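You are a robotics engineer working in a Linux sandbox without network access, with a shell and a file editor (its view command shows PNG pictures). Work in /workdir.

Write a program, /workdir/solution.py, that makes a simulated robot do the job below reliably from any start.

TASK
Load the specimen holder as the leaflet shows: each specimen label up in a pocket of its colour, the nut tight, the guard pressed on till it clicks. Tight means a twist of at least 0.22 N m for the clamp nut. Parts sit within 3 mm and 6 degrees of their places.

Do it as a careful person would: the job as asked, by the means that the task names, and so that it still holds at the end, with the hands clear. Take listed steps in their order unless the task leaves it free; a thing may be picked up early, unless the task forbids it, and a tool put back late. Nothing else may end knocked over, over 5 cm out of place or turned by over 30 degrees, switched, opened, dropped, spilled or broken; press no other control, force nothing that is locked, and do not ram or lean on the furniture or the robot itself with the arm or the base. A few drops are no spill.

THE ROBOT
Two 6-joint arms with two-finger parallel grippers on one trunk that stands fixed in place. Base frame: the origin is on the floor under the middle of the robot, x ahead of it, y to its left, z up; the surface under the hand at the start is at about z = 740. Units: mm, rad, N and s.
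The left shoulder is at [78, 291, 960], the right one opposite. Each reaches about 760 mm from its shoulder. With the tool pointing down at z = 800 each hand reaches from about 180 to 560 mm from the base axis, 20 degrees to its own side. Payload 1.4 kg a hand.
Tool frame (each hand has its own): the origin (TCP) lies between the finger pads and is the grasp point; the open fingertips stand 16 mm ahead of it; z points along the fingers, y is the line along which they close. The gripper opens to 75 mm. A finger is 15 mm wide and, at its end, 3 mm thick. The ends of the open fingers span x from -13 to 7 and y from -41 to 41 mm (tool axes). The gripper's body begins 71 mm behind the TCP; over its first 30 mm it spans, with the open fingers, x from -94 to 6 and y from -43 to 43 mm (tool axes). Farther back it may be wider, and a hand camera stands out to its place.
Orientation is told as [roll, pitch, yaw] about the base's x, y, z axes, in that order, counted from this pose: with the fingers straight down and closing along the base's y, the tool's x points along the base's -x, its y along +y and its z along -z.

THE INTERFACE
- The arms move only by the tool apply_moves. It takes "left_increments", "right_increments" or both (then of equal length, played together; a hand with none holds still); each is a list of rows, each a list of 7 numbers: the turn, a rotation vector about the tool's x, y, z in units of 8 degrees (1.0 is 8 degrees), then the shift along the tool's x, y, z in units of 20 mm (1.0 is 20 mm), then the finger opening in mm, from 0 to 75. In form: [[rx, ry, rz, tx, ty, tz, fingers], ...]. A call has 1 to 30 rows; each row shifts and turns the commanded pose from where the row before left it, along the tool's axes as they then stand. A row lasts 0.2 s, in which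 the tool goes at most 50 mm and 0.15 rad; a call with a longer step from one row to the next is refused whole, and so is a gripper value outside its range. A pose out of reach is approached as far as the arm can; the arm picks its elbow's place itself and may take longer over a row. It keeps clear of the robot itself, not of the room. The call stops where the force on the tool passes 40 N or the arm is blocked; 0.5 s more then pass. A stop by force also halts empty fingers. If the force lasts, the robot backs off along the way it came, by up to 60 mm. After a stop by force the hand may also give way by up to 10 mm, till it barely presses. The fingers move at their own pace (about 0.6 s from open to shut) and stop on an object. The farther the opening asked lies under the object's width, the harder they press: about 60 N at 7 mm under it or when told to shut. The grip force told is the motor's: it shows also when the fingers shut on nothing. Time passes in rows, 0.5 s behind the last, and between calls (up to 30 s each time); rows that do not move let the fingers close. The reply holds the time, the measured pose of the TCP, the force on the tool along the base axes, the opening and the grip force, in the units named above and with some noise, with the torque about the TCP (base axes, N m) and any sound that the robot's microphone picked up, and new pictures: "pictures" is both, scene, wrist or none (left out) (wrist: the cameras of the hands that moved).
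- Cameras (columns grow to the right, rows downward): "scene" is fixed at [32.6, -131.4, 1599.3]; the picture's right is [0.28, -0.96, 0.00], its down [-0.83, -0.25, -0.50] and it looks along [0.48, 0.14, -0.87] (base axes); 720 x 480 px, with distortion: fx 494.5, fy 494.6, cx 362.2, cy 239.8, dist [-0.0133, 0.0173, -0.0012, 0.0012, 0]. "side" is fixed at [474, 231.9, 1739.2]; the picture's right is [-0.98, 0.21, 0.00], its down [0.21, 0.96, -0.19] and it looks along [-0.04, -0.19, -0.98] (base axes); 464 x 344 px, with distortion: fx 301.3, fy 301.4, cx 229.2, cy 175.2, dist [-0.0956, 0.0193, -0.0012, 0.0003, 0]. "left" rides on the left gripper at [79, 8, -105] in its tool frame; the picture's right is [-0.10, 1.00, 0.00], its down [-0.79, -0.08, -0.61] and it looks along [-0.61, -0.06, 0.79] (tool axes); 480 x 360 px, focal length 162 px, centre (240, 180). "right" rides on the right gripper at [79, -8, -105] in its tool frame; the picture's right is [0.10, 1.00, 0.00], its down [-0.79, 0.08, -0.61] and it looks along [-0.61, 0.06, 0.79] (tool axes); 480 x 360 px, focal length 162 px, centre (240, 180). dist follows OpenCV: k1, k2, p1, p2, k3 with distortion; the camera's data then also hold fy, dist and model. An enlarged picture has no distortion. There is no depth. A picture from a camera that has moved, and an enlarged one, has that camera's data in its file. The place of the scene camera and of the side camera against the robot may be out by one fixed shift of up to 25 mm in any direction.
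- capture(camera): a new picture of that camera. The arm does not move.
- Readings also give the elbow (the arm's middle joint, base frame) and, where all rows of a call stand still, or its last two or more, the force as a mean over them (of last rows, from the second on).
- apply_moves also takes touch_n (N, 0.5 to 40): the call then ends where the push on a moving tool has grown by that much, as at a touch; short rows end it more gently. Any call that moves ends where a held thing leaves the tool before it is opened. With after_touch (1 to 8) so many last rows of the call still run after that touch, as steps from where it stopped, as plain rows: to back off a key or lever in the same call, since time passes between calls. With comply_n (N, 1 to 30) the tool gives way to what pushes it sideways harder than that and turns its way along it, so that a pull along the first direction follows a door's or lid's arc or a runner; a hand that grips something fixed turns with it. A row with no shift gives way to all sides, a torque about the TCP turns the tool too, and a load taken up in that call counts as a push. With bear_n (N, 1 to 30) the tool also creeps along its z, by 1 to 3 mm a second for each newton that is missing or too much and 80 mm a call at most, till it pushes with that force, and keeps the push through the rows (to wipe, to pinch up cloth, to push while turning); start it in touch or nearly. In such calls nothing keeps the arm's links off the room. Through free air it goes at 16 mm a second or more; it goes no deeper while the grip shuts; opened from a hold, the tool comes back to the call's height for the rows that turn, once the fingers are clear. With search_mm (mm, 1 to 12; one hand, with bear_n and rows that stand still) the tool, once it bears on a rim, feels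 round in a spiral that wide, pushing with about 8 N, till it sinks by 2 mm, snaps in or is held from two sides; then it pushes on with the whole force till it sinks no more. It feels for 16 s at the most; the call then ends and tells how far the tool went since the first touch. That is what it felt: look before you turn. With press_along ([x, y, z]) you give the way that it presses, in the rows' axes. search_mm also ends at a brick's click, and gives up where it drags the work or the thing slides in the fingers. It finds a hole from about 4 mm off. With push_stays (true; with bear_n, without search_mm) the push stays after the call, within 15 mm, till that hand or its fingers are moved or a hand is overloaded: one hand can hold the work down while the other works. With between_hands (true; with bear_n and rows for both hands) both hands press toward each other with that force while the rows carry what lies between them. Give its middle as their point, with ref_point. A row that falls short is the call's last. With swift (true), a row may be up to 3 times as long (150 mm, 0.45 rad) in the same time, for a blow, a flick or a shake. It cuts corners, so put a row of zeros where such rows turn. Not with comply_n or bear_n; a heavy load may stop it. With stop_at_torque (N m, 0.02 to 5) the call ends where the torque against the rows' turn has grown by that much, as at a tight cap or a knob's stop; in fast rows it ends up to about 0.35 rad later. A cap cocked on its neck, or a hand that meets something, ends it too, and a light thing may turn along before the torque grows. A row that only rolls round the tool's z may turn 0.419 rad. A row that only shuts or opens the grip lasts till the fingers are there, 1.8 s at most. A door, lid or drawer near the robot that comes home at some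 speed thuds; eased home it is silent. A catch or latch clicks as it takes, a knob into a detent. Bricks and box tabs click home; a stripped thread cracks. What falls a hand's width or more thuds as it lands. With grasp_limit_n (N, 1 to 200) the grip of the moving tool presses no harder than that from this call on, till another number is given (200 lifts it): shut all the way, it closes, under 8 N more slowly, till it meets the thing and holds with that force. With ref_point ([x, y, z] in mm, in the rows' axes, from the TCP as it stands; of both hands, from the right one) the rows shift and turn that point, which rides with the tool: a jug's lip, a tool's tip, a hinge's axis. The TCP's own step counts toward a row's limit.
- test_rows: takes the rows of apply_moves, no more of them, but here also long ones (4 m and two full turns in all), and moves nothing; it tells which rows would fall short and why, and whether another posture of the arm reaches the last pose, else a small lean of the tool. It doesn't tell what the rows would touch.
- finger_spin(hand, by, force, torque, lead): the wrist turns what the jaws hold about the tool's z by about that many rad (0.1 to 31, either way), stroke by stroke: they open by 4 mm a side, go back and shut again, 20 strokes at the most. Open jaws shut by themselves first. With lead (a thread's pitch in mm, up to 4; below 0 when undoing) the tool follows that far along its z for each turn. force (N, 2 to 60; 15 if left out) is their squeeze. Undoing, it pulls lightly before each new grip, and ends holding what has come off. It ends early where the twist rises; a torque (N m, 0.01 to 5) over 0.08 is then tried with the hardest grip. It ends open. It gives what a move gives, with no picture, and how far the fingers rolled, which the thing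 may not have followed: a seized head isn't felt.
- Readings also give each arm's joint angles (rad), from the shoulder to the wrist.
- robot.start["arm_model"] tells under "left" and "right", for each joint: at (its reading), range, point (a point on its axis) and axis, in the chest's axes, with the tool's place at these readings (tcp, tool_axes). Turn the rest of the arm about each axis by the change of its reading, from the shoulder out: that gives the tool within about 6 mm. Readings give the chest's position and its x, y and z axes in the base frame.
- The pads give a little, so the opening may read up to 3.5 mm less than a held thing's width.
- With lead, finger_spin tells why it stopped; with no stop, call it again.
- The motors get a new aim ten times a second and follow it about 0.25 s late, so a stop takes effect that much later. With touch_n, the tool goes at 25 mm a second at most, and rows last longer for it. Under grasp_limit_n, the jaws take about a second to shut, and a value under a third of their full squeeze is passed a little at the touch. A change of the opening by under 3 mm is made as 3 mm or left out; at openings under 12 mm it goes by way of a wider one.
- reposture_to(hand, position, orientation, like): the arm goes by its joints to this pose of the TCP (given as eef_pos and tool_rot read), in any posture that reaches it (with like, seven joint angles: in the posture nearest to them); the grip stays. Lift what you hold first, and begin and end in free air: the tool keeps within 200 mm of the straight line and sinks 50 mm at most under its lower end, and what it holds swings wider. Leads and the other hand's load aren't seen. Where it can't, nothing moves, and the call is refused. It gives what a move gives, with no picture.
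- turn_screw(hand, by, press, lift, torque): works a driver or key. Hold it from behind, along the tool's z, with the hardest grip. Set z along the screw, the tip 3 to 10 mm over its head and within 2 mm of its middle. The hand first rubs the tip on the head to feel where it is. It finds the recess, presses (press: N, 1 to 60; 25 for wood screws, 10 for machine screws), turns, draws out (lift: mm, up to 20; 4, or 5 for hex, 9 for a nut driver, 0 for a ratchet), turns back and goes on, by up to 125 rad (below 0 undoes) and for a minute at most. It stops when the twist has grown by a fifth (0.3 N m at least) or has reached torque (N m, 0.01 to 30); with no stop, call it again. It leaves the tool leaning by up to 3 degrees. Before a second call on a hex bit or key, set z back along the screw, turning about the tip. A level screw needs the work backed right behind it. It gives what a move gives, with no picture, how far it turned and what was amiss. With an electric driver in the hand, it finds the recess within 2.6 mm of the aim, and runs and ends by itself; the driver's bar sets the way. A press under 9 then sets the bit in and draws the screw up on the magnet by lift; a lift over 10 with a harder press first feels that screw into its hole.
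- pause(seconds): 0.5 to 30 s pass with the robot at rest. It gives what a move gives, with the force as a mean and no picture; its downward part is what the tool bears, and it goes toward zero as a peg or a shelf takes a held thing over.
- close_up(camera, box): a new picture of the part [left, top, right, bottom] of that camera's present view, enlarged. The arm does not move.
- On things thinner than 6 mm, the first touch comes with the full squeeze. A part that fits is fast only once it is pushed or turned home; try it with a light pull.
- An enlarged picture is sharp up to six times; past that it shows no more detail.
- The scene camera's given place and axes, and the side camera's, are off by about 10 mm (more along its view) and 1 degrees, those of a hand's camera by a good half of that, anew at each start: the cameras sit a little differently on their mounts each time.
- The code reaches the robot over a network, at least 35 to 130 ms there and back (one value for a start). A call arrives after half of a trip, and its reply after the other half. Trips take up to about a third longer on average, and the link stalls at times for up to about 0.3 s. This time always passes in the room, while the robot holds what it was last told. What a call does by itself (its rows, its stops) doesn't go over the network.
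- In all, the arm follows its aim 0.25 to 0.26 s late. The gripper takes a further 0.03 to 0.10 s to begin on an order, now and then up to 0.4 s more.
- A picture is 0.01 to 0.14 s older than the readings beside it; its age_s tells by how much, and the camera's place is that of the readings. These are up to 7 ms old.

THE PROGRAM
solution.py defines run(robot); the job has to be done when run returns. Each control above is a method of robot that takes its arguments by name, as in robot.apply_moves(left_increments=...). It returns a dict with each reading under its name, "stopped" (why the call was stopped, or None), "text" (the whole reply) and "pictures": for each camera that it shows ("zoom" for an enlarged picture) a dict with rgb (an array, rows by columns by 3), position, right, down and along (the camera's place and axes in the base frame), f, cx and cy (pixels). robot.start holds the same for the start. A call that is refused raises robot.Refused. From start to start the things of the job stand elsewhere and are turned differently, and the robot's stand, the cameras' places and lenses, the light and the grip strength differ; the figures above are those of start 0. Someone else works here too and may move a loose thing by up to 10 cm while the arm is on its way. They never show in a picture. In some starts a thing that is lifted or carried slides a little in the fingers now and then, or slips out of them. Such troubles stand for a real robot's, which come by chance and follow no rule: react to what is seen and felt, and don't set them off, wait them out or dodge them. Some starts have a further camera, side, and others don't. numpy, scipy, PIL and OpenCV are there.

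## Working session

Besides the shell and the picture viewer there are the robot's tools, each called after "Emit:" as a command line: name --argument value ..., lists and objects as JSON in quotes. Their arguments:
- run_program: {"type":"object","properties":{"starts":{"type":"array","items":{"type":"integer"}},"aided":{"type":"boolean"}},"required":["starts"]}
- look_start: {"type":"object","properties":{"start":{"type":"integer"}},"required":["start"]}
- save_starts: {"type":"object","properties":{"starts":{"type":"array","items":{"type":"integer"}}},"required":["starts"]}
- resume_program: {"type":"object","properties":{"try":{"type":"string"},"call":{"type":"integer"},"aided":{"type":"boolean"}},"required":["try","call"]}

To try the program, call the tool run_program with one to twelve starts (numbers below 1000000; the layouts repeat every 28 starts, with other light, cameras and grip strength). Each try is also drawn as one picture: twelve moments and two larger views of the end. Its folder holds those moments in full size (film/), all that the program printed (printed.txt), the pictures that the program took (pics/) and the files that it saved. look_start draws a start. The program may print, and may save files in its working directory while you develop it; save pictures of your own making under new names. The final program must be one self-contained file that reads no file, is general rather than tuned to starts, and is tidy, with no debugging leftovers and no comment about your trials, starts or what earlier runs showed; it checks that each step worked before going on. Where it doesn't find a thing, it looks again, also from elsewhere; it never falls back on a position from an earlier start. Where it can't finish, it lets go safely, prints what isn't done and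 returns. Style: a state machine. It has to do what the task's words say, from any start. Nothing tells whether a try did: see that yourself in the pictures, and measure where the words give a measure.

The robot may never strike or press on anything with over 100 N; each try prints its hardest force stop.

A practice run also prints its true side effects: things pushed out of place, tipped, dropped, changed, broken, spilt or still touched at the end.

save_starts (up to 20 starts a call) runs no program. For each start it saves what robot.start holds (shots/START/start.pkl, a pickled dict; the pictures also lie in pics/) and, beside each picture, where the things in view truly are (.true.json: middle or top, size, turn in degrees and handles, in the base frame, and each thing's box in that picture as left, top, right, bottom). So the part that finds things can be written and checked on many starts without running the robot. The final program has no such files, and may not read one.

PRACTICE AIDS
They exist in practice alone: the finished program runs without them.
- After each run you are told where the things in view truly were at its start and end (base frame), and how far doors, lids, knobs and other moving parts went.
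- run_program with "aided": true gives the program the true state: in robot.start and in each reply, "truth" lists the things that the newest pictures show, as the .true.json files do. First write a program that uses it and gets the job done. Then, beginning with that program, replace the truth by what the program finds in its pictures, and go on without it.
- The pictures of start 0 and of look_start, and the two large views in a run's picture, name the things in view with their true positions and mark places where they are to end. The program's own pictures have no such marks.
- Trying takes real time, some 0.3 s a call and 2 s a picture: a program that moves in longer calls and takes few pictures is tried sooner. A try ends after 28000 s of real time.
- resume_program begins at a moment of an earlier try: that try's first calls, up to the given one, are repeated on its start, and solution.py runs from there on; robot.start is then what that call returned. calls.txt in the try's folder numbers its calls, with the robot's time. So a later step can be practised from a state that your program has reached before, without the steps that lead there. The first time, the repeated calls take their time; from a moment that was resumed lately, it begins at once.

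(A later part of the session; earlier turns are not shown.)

```bash
cd /workdir && ls src dev && wc -l src/*.py && diff -r src dev/src_v38 | head -400
```

```text
dev:
an8.pkl
an8.py
an8b.py
brief.py
devarm.py
drop.py
dump.py
fake.py
final_v1.py
fric.py
grab.py
hooks.py
joints.py
kin.py
layouts.py
ms.py
nuts6.pkl
off.py
plan_eval.py
replay.py
spot_eval.py
src_v24
src_v29
src_v37
src_v38
stroke_eval.py
track.py
watch.py

src:
a_geometry.py
b_belief.py
c_vision.py
d_parts.py
e_arm.py
f_spot.py
g_world.py
h_plan.py
i_hands.py
j_job.py
   104 src/a_geometry.py
    74 src/b_belief.py
   241 src/c_vision.py
   141 src/d_parts.py
   277 src/e_arm.py
   137 src/f_spot.py
   330 src/g_world.py
   292 src/h_plan.py
   195 src/i_hands.py
   327 src/j_job.py
  2118 total
diff -r src/d_parts.py dev/src_v38/d_parts.py
40,41c40
< def nut_shape(way):
<     """way is 1 for a nut that stands on its collar, and -1 for one that lies upside down."""
---
> def nut_shape(o):
47,57c46,53
<     points, top, shoulder, foot = radial * radius[:, None], 7 + 6 * way, 7 - 3.5 * way, 7 - 7 * way
< 
<     def shape(o):
<         facing = way * (radial * (o.eye - points)).sum(1) / norm(o.eye - points, axis=1)
<         collar = way * (radial @ o.eye - 18.0) * 3.5 > 2.0 * (o.eye[2] - foot)
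<         for keep, z in ((facing < -0.1, top), ((facing > 0.1) & ~collar, shoulder)):
<             o.add(points[keep] + z * UP, tangent[keep] / 21, radial[keep], GOLD, -1)
<         o.add(18.0 * radial[collar] + foot * UP, across[collar], radial[collar], GOLD, -1)
<         o.flanks(20.7, shoulder, top, GOLD, -1, count=3)
<         o.ring(4.25, 13.7, GOLD, 0, count=20)
<     return shape
---
>     points = radial * radius[:, None]
>     facing = (radial * (o.eye - points)).sum(1) / norm(o.eye - points, axis=1)
>     collar = (radial @ o.eye - 18.0) * 3.5 > 2.0 * o.eye[2]
>     for keep, z in ((facing < -0.1, 13.0), ((facing > 0.1) & ~collar, 3.5)):
>         o.add(points[keep] + z * UP, tangent[keep] / 21, radial[keep], GOLD, -1)
>     o.add(18.0 * radial[collar], across[collar], radial[collar], GOLD, -1)
>     o.flanks(20.7, 3.5, 13.0, GOLD, -1, count=3)
>     o.ring(4.25, 13.7, GOLD, 0, count=20)
136c132
<     "nut": Kind(nut_shape(1), [(21, 0, 14)], [(41, 2.5)], weight=1.0),
---
>     "nut": Kind(nut_shape, [(21, 0, 14)], [(41, 2.5)], weight=1.0),
139d134
< UPTURNED_NUT = Kind(nut_shape(-1), [(21, 0, 14)], [(41, 2.0)], weight=1.0)
diff -r src/g_world.py dev/src_v38/g_world.py
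185,186c185,186
<     def outline_of(self, part, kind):
<         """The part's shape as one of this kind, less what the parts around it hide."""
---
>     def outline_of(self, part):
>         """The part's shape, less what the parts around it hide."""
191c191
<             kind.shape(o)
---
>             part.kind.shape(o)
214c214
<     def fit_from(self, view, part, kind, T, doubt):
---
>     def fit_from(self, view, part, T, doubt):
216c216
<         fit = Fit(view, self.outline_of(part, kind), T).slide(2.5 * spread + 2)
---
>         fit = Fit(view, self.outline_of(part), T).slide(2.5 * spread + 2)
221,230d220
<     def fit_either_way(self, view, part, T, doubt):
<         """The fit, and the kind that gave it: a loose nut that fits badly may lie the other way up."""
<         fit = self.fit_from(view, part, part.kind, T, doubt)
<         if part.name == "nut" and part.parent is None and fit.support < 0.85:
<             kind = KINDS["nut"] if part.kind is UPTURNED_NUT else UPTURNED_NUT
<             other = self.fit_from(view, part, kind, T, doubt)
<             if other.support > max(fit.support + 0.15, 0.78):
<                 return other, kind
<         return fit, part.kind
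< 
241c231
<         if expected[2, 3] < 40 or len(Fit(view, self.outline_of(part, part.kind), expected).lay_out()[0]) < 10:
---
>         if expected[2, 3] < 40 or len(Fit(view, self.outline_of(part), expected).lay_out()[0]) < 10:
245c235
<             fit, kind = self.fit_either_way(view, part, expected @ step, 1.5 * doubt + np.diag(extra) ** 2)
---
>             fit = self.fit_from(view, part, expected @ step, 1.5 * doubt + np.diag(extra) ** 2)
248c238
<                     choices.append((fit.support + 0.1 * (k == 0), fit, kind, 0.0))
---
>                     choices.append((fit.support + 0.1 * (k == 0), fit, 0.0))
251c241
<                         choices.append((fit.support, fit, kind, np.hypot(extra if k else 10 * extra, twist(step))))
---
>                         choices.append((fit.support, fit, np.hypot(extra if k else 10 * extra, twist(step))))
255c245
<             _, fit, part.kind, surprise = max(choices, key=lambda choice: choice[0])
---
>             _, fit, surprise = max(choices, key=lambda choice: choice[0])
298,300c288,289
<         for plate, part in product(self.all("plate"), self.parts):
<             inside = np.abs((inv(plate.pose()) @ part.pose())[:2, 3]).max() < PLATE_HALF + 10
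<             if part.parent is None and part.grip and (inside or not part.sightings):
---
>         for part in self.parts:
>             if not part.sightings and self.one("plate"):
304c293
<         """Looks for a part that has left the fingers on top of the plate and of what stands on that."""
---
>         """Looks for a lost part on top of the plate and of what stands on that."""
diff -r src/h_plan.py dev/src_v38/h_plan.py
176,177c176
<     """One way to carry a part: with which arm, grip and tilt, from which azimuth, from which pose to which,
<     and whether that is to its "seat", to a "rest" on the table or onto its "rim"."""
---
>     """One way to carry a part: with which arm, grip and tilt, from which azimuth, and from which pose to which."""
179c178
<     def __init__(self, cost, arm=None, grip=None, tilt=0.0, azimuth=0.0, source=None, target=None, to="seat"):
---
>     def __init__(self, cost, arm=None, grip=None, tilt=0.0, azimuth=0.0, source=None, target=None, final=True):
181c180
<         self.source, self.target, self.to = source, target, to
---
>         self.source, self.target, self.final = source, target, final
214c213
<     def direct(self, source, target, to="seat"):
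---
>     def direct(self, source, target, final=True):
226c225
<                 total = picking + (1.5 * placing + poor_view if to == "seat" else 0.6 * placing)
---
>                 total = picking + (1.5 * placing + poor_view if final else 0.6 * placing)
229c228
<                     best = Move(total[i, k], arm, grip, TILTS[i], AZIMUTHS[k], source, target, to)
---
>                     best = Move(total[i, k], arm, grip, TILTS[i], AZIMUTHS[k], source, target, final)
239c238
<                 first = self.direct(self.source, stop, "rest")
---
>                 first = self.direct(self.source, stop, final=False)
247,248d245
<         if self.part.kind is UPTURNED_NUT:
<             return self.relay(lambda stop: detour + self.flip(stop).cost, self.flip(self.source))
253,262d249
< 
<     def flip(self, T):
<         """The best move that takes an upturned nut from this pose on the table and stands it on its rim."""
<         moves, tilts = [Move(np.inf)], rad([-45, 0, 45])
<         for (arm, grip), azimuth in product(self.ways, AZIMUTHS) if T[2, 3] < TABLE + 4 else ():
<             hand, axis = hand_points(grip[0] + SPARE_OPENING), np.array([np.sin(azimuth), -np.cos(azimuth), 0.0])
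<             cost = max(self.after.strain(arm, hold_pose(T, grip, tilt, azimuth), hand) for tilt in tilts)
<             on_rim = shifted(turned(T, np.pi / 2 * axis, T[:3, 3] + 7 * UP), 13.5 * UP)
<             moves.append(Move(cost, arm, grip, tilts[0], azimuth, T, on_rim, "rim"))
<         return min(moves, key=lambda move: move.cost)
diff -r src/i_hands.py dev/src_v38/i_hands.py
75a76,78
>         def goal(lift):
>             return shifted(place(), lift * UP)
> 
78c81
<             go(arm, shifted(place(), lift * UP))
---
>             go(arm, goal(lift))
82,87c85,87
<         self.descend(arm, part, place(), over)
< 
<     def descend(self, arm, part, goal, over):
<         arm.settle(within_reach(arm, shifted(goal, over * UP), 0.02), GRASP_POINT, across=3.0, upward=6.0, turn=0.05)
<         self.step(arm, goal, 6.0)
<         if arm.settle(within_reach(arm, goal, 0.02), GRASP_POINT, across=1.5, upward=2.0, turn=0.035)[2] < -6:
---
>         arm.settle(within_reach(arm, goal(over), 0.02), GRASP_POINT, across=3.0, upward=6.0, turn=0.05)
>         self.step(arm, goal(0), 6.0)
>         if arm.settle(within_reach(arm, goal(0), 0.02), GRASP_POINT, across=1.5, upward=2.0, turn=0.035)[2] < -6:
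diff -r src/j_job.py dev/src_v38/j_job.py
144c144
<         self.arm, kind = self.move.arm, self.part.kind
---
>         self.arm = self.move.arm
147,148d146
<         if self.part.kind is not kind:
<             raise Trouble(f"the {self.part.name} lies the other way up")
154,168c152,154
<         return {"seat": self.insert, "rest": self.set_down, "rim": self.turn_over}[self.move.to]
< 
<     def turn_over(self):
<         """Stands the upturned nut on its rim, and takes it anew from the side that belongs up."""
<         nut, arm, move = self.part, self.arm, self.move
<         self.hands.bring(nut, lambda: move.target, (25, 6), [])
<         self.hands.bear_down(nut, move.target, 1.0)
<         self.world.attach(nut, None, 0.3 * NUDGE, lambda T: turned(T, np.pi * T[:3, 0], carry(T, 7 * UP)))
<         nut.kind, move.to = KINDS["nut"], "rest"
<         self.hands.open_fingers(arm, nut.grip[0])
<         goal = hold_pose(nut.pose(), nut.kind.grips[0], -move.tilt, move.azimuth)
<         self.hands.travel(arm, shifted(goal, 35 * UP))
<         self.hands.descend(arm, nut, goal, 35.0)
<         self.hands.grasp(arm, nut, nut.kind.grips[0])
<         return self.put_back
---
>         if not self.move.final:
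>             return self.set_down
>         return self.insert
187c173
<         self.move.to = "rest"
---
>         self.move.final = False
```

```bash
cd /workdir && cat /tmp/n2.py; cat /tmp/ed.py; cat exp2.py; cat mk.sh mkfinal.sh
```

```text
exec(open('/tmp/n1.py').read().split('def case')[0])
log=pickle.load(open('/workdir/runs/037_start57/rec.pkl','rb'))
class Fake:
    Refused=Exception; start=dict(log[0][2],pictures={}); n=0
for run_,ck in (('039_start57',242),('039_start57',308),('037_start100',0),('037_start19',0),('036_start13',0)):
    if not ck: ck=max(int(f[-8:-4]) for f in glob.glob(f'/workdir/runs/{run_}/ck*') if int(f[-8:-4])<170)
    job=_restore(f'/workdir/runs/{run_}/ck{ck:04d}.pkl',Recorder(Fake())); w=job.world; p=w.one('nut'); p.kind=UPTURNED_NUT; t0=time.process_time()
    P=Planner(w,p); m=P.plan([],6); print(run_,p.pose()[:3,3],m.arm and m.arm.hand,m.to,round(m.cost,1),np.degrees([m.tilt,m.azimuth]),m.target is not None and m.target[:3,3],'%.1fs'%(time.process_time()-t0))
import glob
def _f(l): return glob.glob(f'/workdir/src/{l}_*.py')[0]
def sub(l,a,b,n=1):
    p=_f(l); s=open(p).read(); assert s.count(a)>=1 and (n is None or s.count(a)==n),(l,a,s.count(a)); open(p,'w').write(s.replace(a,b))
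def cut(l,a,b,new):
    p=_f(l); s=open(p).read(); i=s.index(a); j=s.index(b,i); open(p,'w').write(s[:i]+new+s[j:])
def run(robot):
    dev_run(robot,limit=900,resume='/workdir/runs/039_start57/ck0242.pkl',tweak=dropper([],'nut'))
#!/bin/bash
cd /workdir; cat src/*.py dev/watch.py dev/hooks.py dev/drop.py ${1:-exp.py} > solution.py; python -m py_compile solution.py
#!/bin/bash
cd /workdir; cat src/*.py > solution.py; python -m py_compile solution.py
```

```bash
cd /workdir && cat src/h_plan.py
```

```text
# ----------------------------------------------------------------------------
# Planning: how to hold a part, and how to get there
# ----------------------------------------------------------------------------

TILTS, AZIMUTHS = rad(np.r_[-35:45:5, 45:71:2.5]), rad(np.arange(0, 360, 10))
PLATFORM_FRONT, PLATFORM_BOTTOM, PLATFORM_TOP = 135.0, 850.0, 905.0
PLATFORM_GAP = 41.0     # the robot lets the gripper come no nearer to its platform
LOADED_HOLDER = [(DISC_RADIUS, 0, 50), (21, 50, 76), (12, 76, 97)]
UNDER_THE_HANDS = np.array([[200.0, -40, TABLE], [200, 40, TABLE], [300, 0, TABLE]])
SPARE_OPENING = 18.0
Stroke = namedtuple("Stroke", "worth arm tilt azimuths")


def hand_points(opening):
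    """Points all over the hand, in the tool's frame, and the room that each needs."""
    share = np.linspace(0, 1, 5)
    blend = np.stack([1 - share, share], 1)
    skin = np.abs(box(*[share - 0.5] * 3)).max(1) > 0.49
    weights = np.kron(np.kron(blend, blend), blend)[skin]
    points = np.vstack([weights @ piece for piece in hand_pieces(opening)])
    return points, 1.0 + 0.06 * (16 - points[:, 2])


def hold_pose(place, grip, tilt, azimuth):
    """The tool's pose for holding a part that has this pose. The tilt counts from the part's axis."""
    T = tool_pose(np.zeros(3), azimuth, tilt)
    height = grip[1] + 5 * np.cos(tilt) + max(7 * np.sin(tilt), -4 * np.sin(tilt))
    T = shifted(T, height * UP - T[:3, :3] @ GRASP_POINT)
    return pose(rotm(swing(UP, place[:3, 2])), place[:3, 3]) @ T


def within_reach(arm, T, margin=0.06):
    """The pose, drawn back toward the arm's foot as far as it takes."""
    inward = unit((arm.chain.points[0] - T[:3, 3]) * [1, 1, 0])
    for distance in np.arange(0, 200, 4.0):
        if arm.solve(shifted(T, distance * inward), margin) is not None:
            return shifted(T, distance * inward)
    raise Trouble(f"the {arm.hand} arm cannot get near that place")


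def joints_for(arm, poses):
    return [arm.solve(within_reach(arm, T, 0.0), -1.0) for T in poses]


class Area:
    """The convex area round some points, seen from above."""

    def __init__(self, points):
        corners = cv2.convexHull(np.vstack(points)[:, :2].astype(np.float32))[:, 0].astype(float)
        sides = np.roll(corners, -1, 0) - corners
        self.normals = sides[:, ::-1] * [1, -1] / norm(sides, axis=1)[:, None]
        self.offsets = (corners * self.normals).sum(1)

    def outside(self, points):
        return (points[:, :2] @ self.normals.T - self.offsets).max(1)


class Room:
    """The known obstacles. Beyond the area that the parts take up there may be unknown ones, or no table."""

    def __init__(self, world, without=None, loaded=False):
        parts = [part for part in world.known() if not part.held]
        self.things = [(inv(part.pose()), part.name == "plate", part.kind.solids)
                       for part in parts if part is not without]
        for plate in world.all("plate"):
            pins = [plate.pose() @ standing(*place) for place in circle(PIN_OFFSET, 0.0, count=4)]
            pins = pins[plate.pin_votes.argmax()::2] if plate.sure else pins
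            self.things += [(inv(T), False, [(5, 0, PIN_TOP)]) for T in pins]
            self.things += [(inv(plate.pose()), False, LOADED_HOLDER)] if loaded else []
        taken = [part.hull() for part in parts if part.sure] + world.cleared
        self.table_top, self.free_air = Area(taken or [UNDER_THE_HANDS]), Area(taken + [UNDER_THE_HANDS])

    def gaps(self, points):
        """How far each point is from the table, the robot's platform and the parts."""
        gaps = np.minimum(points[:, 2] - TABLE, np.maximum(points[:, 0] - PLATFORM_FRONT, points[:, 2] - PLATFORM_TOP))
        low, high = points.min(0) - 150, points.max(0) + 150
        for back, square, solids in self.things:
            centre = -back[:3, 3] @ back[:3, :3]
            if (centre > low).all() and (centre < high).all():
                x, y, z = carry(back, points).T
                across = np.maximum(np.abs(x), np.abs(y)) if square else np.hypot(x, y)
                for radius, _, top in solids:
                    gaps = np.minimum(gaps, np.maximum(across - radius, z - top))
        return gaps

    def strain(self, arm, T, hand, slack=0.0):
        """How awkward a pose of the tool is; infinite if it is out of reach or blocked."""
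        q = arm.solve(T, 0.03 - 0.005 * slack)
        if q is None:
            return np.inf
        points, needed = carry(T, hand[0]), hand[1]
        x, _, z = points[hand[0][:, 0] < 20].T
        gaps = self.gaps(points) + slack
        spare = gaps - needed
        to_platform = np.hypot(x - PLATFORM_FRONT, z - z.clip(PLATFORM_BOTTOM, PLATFORM_TOP)).min()
        if (gaps < 0.2 * needed).any() or to_platform < PLATFORM_GAP:
            return np.inf
        stray = self.free_air.outside(points[::3]) - 18 - 92 * np.clip((points[::3, 2] - TABLE - 95) / 30, 0, 1)
        tilt = np.arccos(np.clip(-T[2, 2], -1, 1))
        return (((tilt - rad(10)) / rad(22)) ** 2 + (q[5] / rad(70)) ** 2
                + 5 * np.exp(-arm.chain.margin(q) / 0.12) + (max(0.8 - q[2], 0) / 0.14) ** 2
                + 4 * np.exp(-(spare + 2 * np.maximum(4 - needed, 0) * 2).min() / 5) + (max(stray.max(), 0) / 10) ** 2)

    def strains(self, arm, place, grip, slack=0.0):
        """The strain of holding a part at this pose, for each tilt and azimuth."""
        hand, way = hand_points(grip[0] + SPARE_OPENING), place[:3, 3] - arm.chain.points[0]
        table = np.full((len(TILTS), len(AZIMUTHS)), np.inf)
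        if norm(way[:2]) < 790:
            for k in np.flatnonzero(np.abs(wrap(AZIMUTHS - heading(way))) < rad(95)):
                poses = [hold_pose(place, grip, tilt, AZIMUTHS[k]) for tilt in TILTS]
                table[:, k] = [self.strain(arm, T, hand, slack) for T in poses]
        return table

    def stroke(self, arm, place, grip):
        """The best way for this arm's hand to go round a part, clockwise, with the elbow well bent."""
        hand, bearing = hand_points(grip[0] + 14), heading(place[:3, 3] - arm.chain.points[0])
        azimuths, best = bearing + rad(np.arange(98, -99, -7)), Stroke(-np.inf, arm, 0.0, [])
        for tilt in rad(np.arange(0, 56, 5)):
            poses = [hold_pose(place, grip, tilt, azimuth) for azimuth in azimuths]
            strains = np.array([self.strain(arm, T, hand) for T in poses])
            for k in np.flatnonzero(np.isfinite(strains)):
                strains[k] += (max(1.1 - arm.solve(poses[k])[2], 0) / 0.12) ** 2
            awkward = strains > min(strains.min(), 30) + 5
            usable = (np.cumsum(awkward) == np.cumsum(awkward)[strains.argmin()]) & ~awkward
            if usable.sum() > 2 and usable.sum() - strains[usable].mean() > best.worth:
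                best = Stroke(usable.sum() - strains[usable].mean(), arm, tilt, azimuths[usable])
        return best

    def free_places(self, radius, near, count):
        """Places on the table, among the parts, with room for a part of this radius; those by the given point first."""
        places = np.append(GROUND[::6, ::6].reshape(-1, 2), np.full((GROUND[::6, ::6].size // 2, 1), TABLE), 1)
        spare = radius / 6 - self.table_top.outside(places)
        for back, square, solids in self.things:
            offsets, size = np.abs(carry(back, places))[:, :2], solids[0][0]
            gap = norm((offsets - size).clip(0), axis=1) if square else norm(offsets, axis=1) - size
            spare = np.minimum(spare, gap - 12)
        spare = np.minimum(spare, places[:, 0] - 230 + radius) - radius
        chosen = []
        for i in np.argsort(norm(places[:, :2] - near[:2], axis=1) - 2 * np.minimum(spare, 20)):
            if spare[i] > 0 and len(chosen) < count and all(norm(places[i] - other) > 55 for other in chosen):
                chosen.append(places[i])
        return chosen

    def way(self, arm, goal, held=None):
        """Joint angles that lead up, across and down to the goal, as low as is safe."""
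        points = hand_points(max(arm.opening, arm.jaws))[0][::2]
        if held:
            points = np.vstack([points, carry(inv(arm.tool()), held.hull())])
        start = arm.tool()
        for level in np.arange(min(start[2, 3], goal[2, 3]), 1100, 15.0):
            ends = [within_reach(arm, shifted(T, (level - T[2, 3]) * UP)) if level > T[2, 3] else T
                    for T in (start, goal)]
            across = line(arm, *ends, 30.0)
            swept = np.vstack([carry(arm.tool(q), points) for q in across])
            if self.gaps(swept).min() > 16 and (swept[self.free_air.outside(swept) > 50, 2] > TABLE + 115).all():
                up, down = line(arm, start, ends[0], 20.0), line(arm, ends[1], goal, 20.0)
                return up + up[-1:] + across[1:] + down[:1] * (len(down) > 1) + down
        raise Trouble(f"there is no free way for the {arm.hand} arm")


def line(arm, A, B, pace):
    """Joint angles that take the tool from one pose to another along a straight line."""
    first, last = arm.solve(A, -1.0), arm.solve(B)
    if first is None or last is None:
        raise Trouble(f"that place is out of the {arm.hand} arm's reach")
    count = int(np.ceil(max(norm(B[:3, 3] - A[:3, 3]), 260 * np.abs(last - first).max()) / pace))
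    path = [first]
    for s in (np.arange(count) + 1) / max(count, 1):
        eased = first + s * (last - first)
        q = arm.solve(pose(arm.tool(eased)[:3, :3], (1 - s) * A[:3, 3] + s * B[:3, 3]))
        path.append(eased if q is None else q)
    return path


class Move:
    """One way to carry a part: with which arm, grip and tilt, from which azimuth, from which pose to which,
    and whether that is to its "seat", to a "rest" on the table or onto its "rim"."""

    def __init__(self, cost, arm=None, grip=None, tilt=0.0, azimuth=0.0, source=None, target=None, to="seat"):
        self.cost, self.arm, self.grip, self.tilt, self.azimuth = cost, arm, grip, tilt, azimuth
        self.source, self.target, self.to = source, target, to


class Planner:
    """Plans the moves of one part; with loaded, it counts the finished holder among the obstacles to come."""

    def __init__(self, world, part, loaded=False):
        self.part, self.source, self.arms, self.tables = part, part.pose(), list(world.arms.values()), {}
        self.before, self.after = Room(world), Room(world, without=part, loaded=loaded)
        self.ways, self.slack = [(arm, grip) for arm in self.arms for grip in part.kind.grips], 0.0
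        if np.isinf(self.picking(self.source)) and part.name != "disc":
            self.slack, self.tables = 5.0, {}

    def table(self, arm, grip, T):
        key = arm.hand, grip, tuple(T[:3, 3])
        if key not in self.tables:
            room, slack = (self.before, self.slack) if T is self.source else (self.after, 0.0)
            table = room.strains(arm, T, grip, slack)
            for move in self.part.failed_moves:
                if move.arm is arm and norm((move.source - T)[:3, 3]) < 12:
                    apart = np.hypot((TILTS[:, None] - move.tilt) / 0.25, wrap(AZIMUTHS - move.azimuth) / 0.6)
                    table += 6 * np.exp(-apart ** 2)
            self.tables[key] = table + 2.0 * self.part.kind.grips.index(grip)
        return self.tables[key]

    def picking(self, T):
        return min(self.table(arm, grip, T).min() for arm, grip in self.ways)

    def hemmed_in(self):
        """Whether the part will be much harder to take than it is now."""
        later = min(self.after.strains(arm, self.source, grip).min() for arm, grip in self.ways)
        return later > self.picking(self.source) + 6

    def direct(self, source, target, to="seat"):
        """The best single move. A round part may be turned at will, the disc only by half turns."""
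        best, turn = Move(np.inf), int(round((yaw_of(target) - yaw_of(source)) / AZIMUTHS[1]))
        poor_view = (np.maximum(TILTS[:, None] - rad(35), 0) / rad(5)) ** 2
        for arm, grip in self.ways:
            picking = self.table(arm, grip, source)
            if np.isfinite(picking).any():
                placing = self.table(arm, grip, target)
                if self.part.kind.period:
                    placing = np.minimum(np.roll(placing, -turn, 1), np.roll(placing, len(AZIMUTHS) // 2 - turn, 1))
                else:
                    placing = placing.min(1, keepdims=True)
                total = picking + (1.5 * placing + poor_view if to == "seat" else 0.6 * placing)
                i, k = np.unravel_index(total.argmin(), total.shape)
                if total[i, k] < best.cost:
                    best = Move(total[i, k], arm, grip, TILTS[i], AZIMUTHS[k], source, target, to)
        return best

    def relay(self, onward, best):
        """The best move to a free place, counting the cost of going on from there, if it beats the given one."""
        middle = np.array([400.0, 0.0, 0.0])
        radius, yaws = self.part.kind.radius, AZIMUTHS[:18] if self.part.kind.period else [0.0]
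        for near, count in ((middle, 4), (self.source[:3, 3] * 0.7 + middle * 0.3, 3)):
            for place, yaw in product(self.after.free_places(radius, near, count), yaws):
                stop = standing(*place, yaw_of(self.source) + yaw)
                first = self.direct(self.source, stop, "rest")
                if first.cost < best.cost:
                    first.cost += onward(stop)
                    best = min(best, first, key=lambda move: move.cost)
        return best

    def plan(self, seats, detour):
        """The best move to one of the seats or, if that saves more than the cost of a detour, to a free place."""
        if self.part.kind is UPTURNED_NUT:
            return self.relay(lambda stop: detour + self.flip(stop).cost, self.flip(self.source))
        best = min((self.direct(self.source, seat) for seat in seats), key=lambda move: move.cost)
        if best.cost < self.picking(self.source) + detour + 1:
            return best
        return self.relay(lambda stop: detour + min(self.direct(stop, seat).cost for seat in seats), best)

    def flip(self, T):
        """The best move that takes an upturned nut from this pose on the table and stands it on its rim."""
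        moves, tilts = [Move(np.inf)], rad([-45, 0, 45])
        for (arm, grip), azimuth in product(self.ways, AZIMUTHS) if T[2, 3] < TABLE + 4 else ():
            hand, axis = hand_points(grip[0] + SPARE_OPENING), np.array([np.sin(azimuth), -np.cos(azimuth), 0.0])
            cost = max(self.after.strain(arm, hold_pose(T, grip, tilt, azimuth), hand) for tilt in tilts)
            on_rim = shifted(turned(T, np.pi / 2 * axis, T[:3, 3] + 7 * UP), 13.5 * UP)
            moves.append(Move(cost, arm, grip, tilts[0], azimuth, T, on_rim, "rim"))
        return min(moves, key=lambda move: move.cost)

    def drags(self, arm, first, inward, rolls, slack):
        """The ways to draw the disc inward from a first place of the fingertips: each one's worth, and its poses."""
        hand, rim = hand_points(0.0), self.source[:3, 3] + circle(DISC_RADIUS, 5.5)
        for angle, roll in product(rad([0, -20, 20, -40, 40]), rad(rolls)):
            way, poses, worst = rotm(angle * UP) @ inward, [], 0.0
            for length in np.arange(0, 101, 10.0):
                tip = first + length * way
                bearing = heading(tip - arm.chain.points[0])
                choices = [hold_pose(standing(*tip), (0, 8), tilt, bearing) @ standing(0, 0, 0, roll)
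                           for tilt in TILTS[-16:]]
                strains = [self.after.strain(arm, T, hand, slack) for T in choices]
                if not np.isfinite(strains).any() or length and self.after.gaps(rim + length * way).min() < 5:
                    break
                poses, worst = poses + [inv(self.source) @ choices[np.argmin(strains)]], max(worst, min(strains))
                if length:
                    yield length * np.cos(angle) / (5 + worst), poses

    def drag(self):
        """The arm, and its poses in the disc's frame, with which closed fingers best draw the disc nearer:
        by a pocket or, at the very end of the reach, by the top of its rim. No poses if there is no way."""
        centre = self.source[:3, 3]
        arm = min(self.arms, key=lambda arm: norm((arm.chain.points[0] - centre)[:2]))
        inward = unit((arm.chain.points[0] - centre) * [1, 1, 0])
        pocket = max((carry(self.source, [*place, 0]) for _, place in POCKETS), key=lambda place: place @ inward)
        drags = (list(self.drags(arm, pocket + 8 * inward, inward, [0, -25, 25, -50, 50], 0.0))
                 or list(self.drags(arm, centre + 66 * inward + 3 * UP, inward, [-50, 50, -80, 80], 4.0)))
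        return arm, max(drags, key=lambda drag: drag[0], default=(0.0, []))[1]
```

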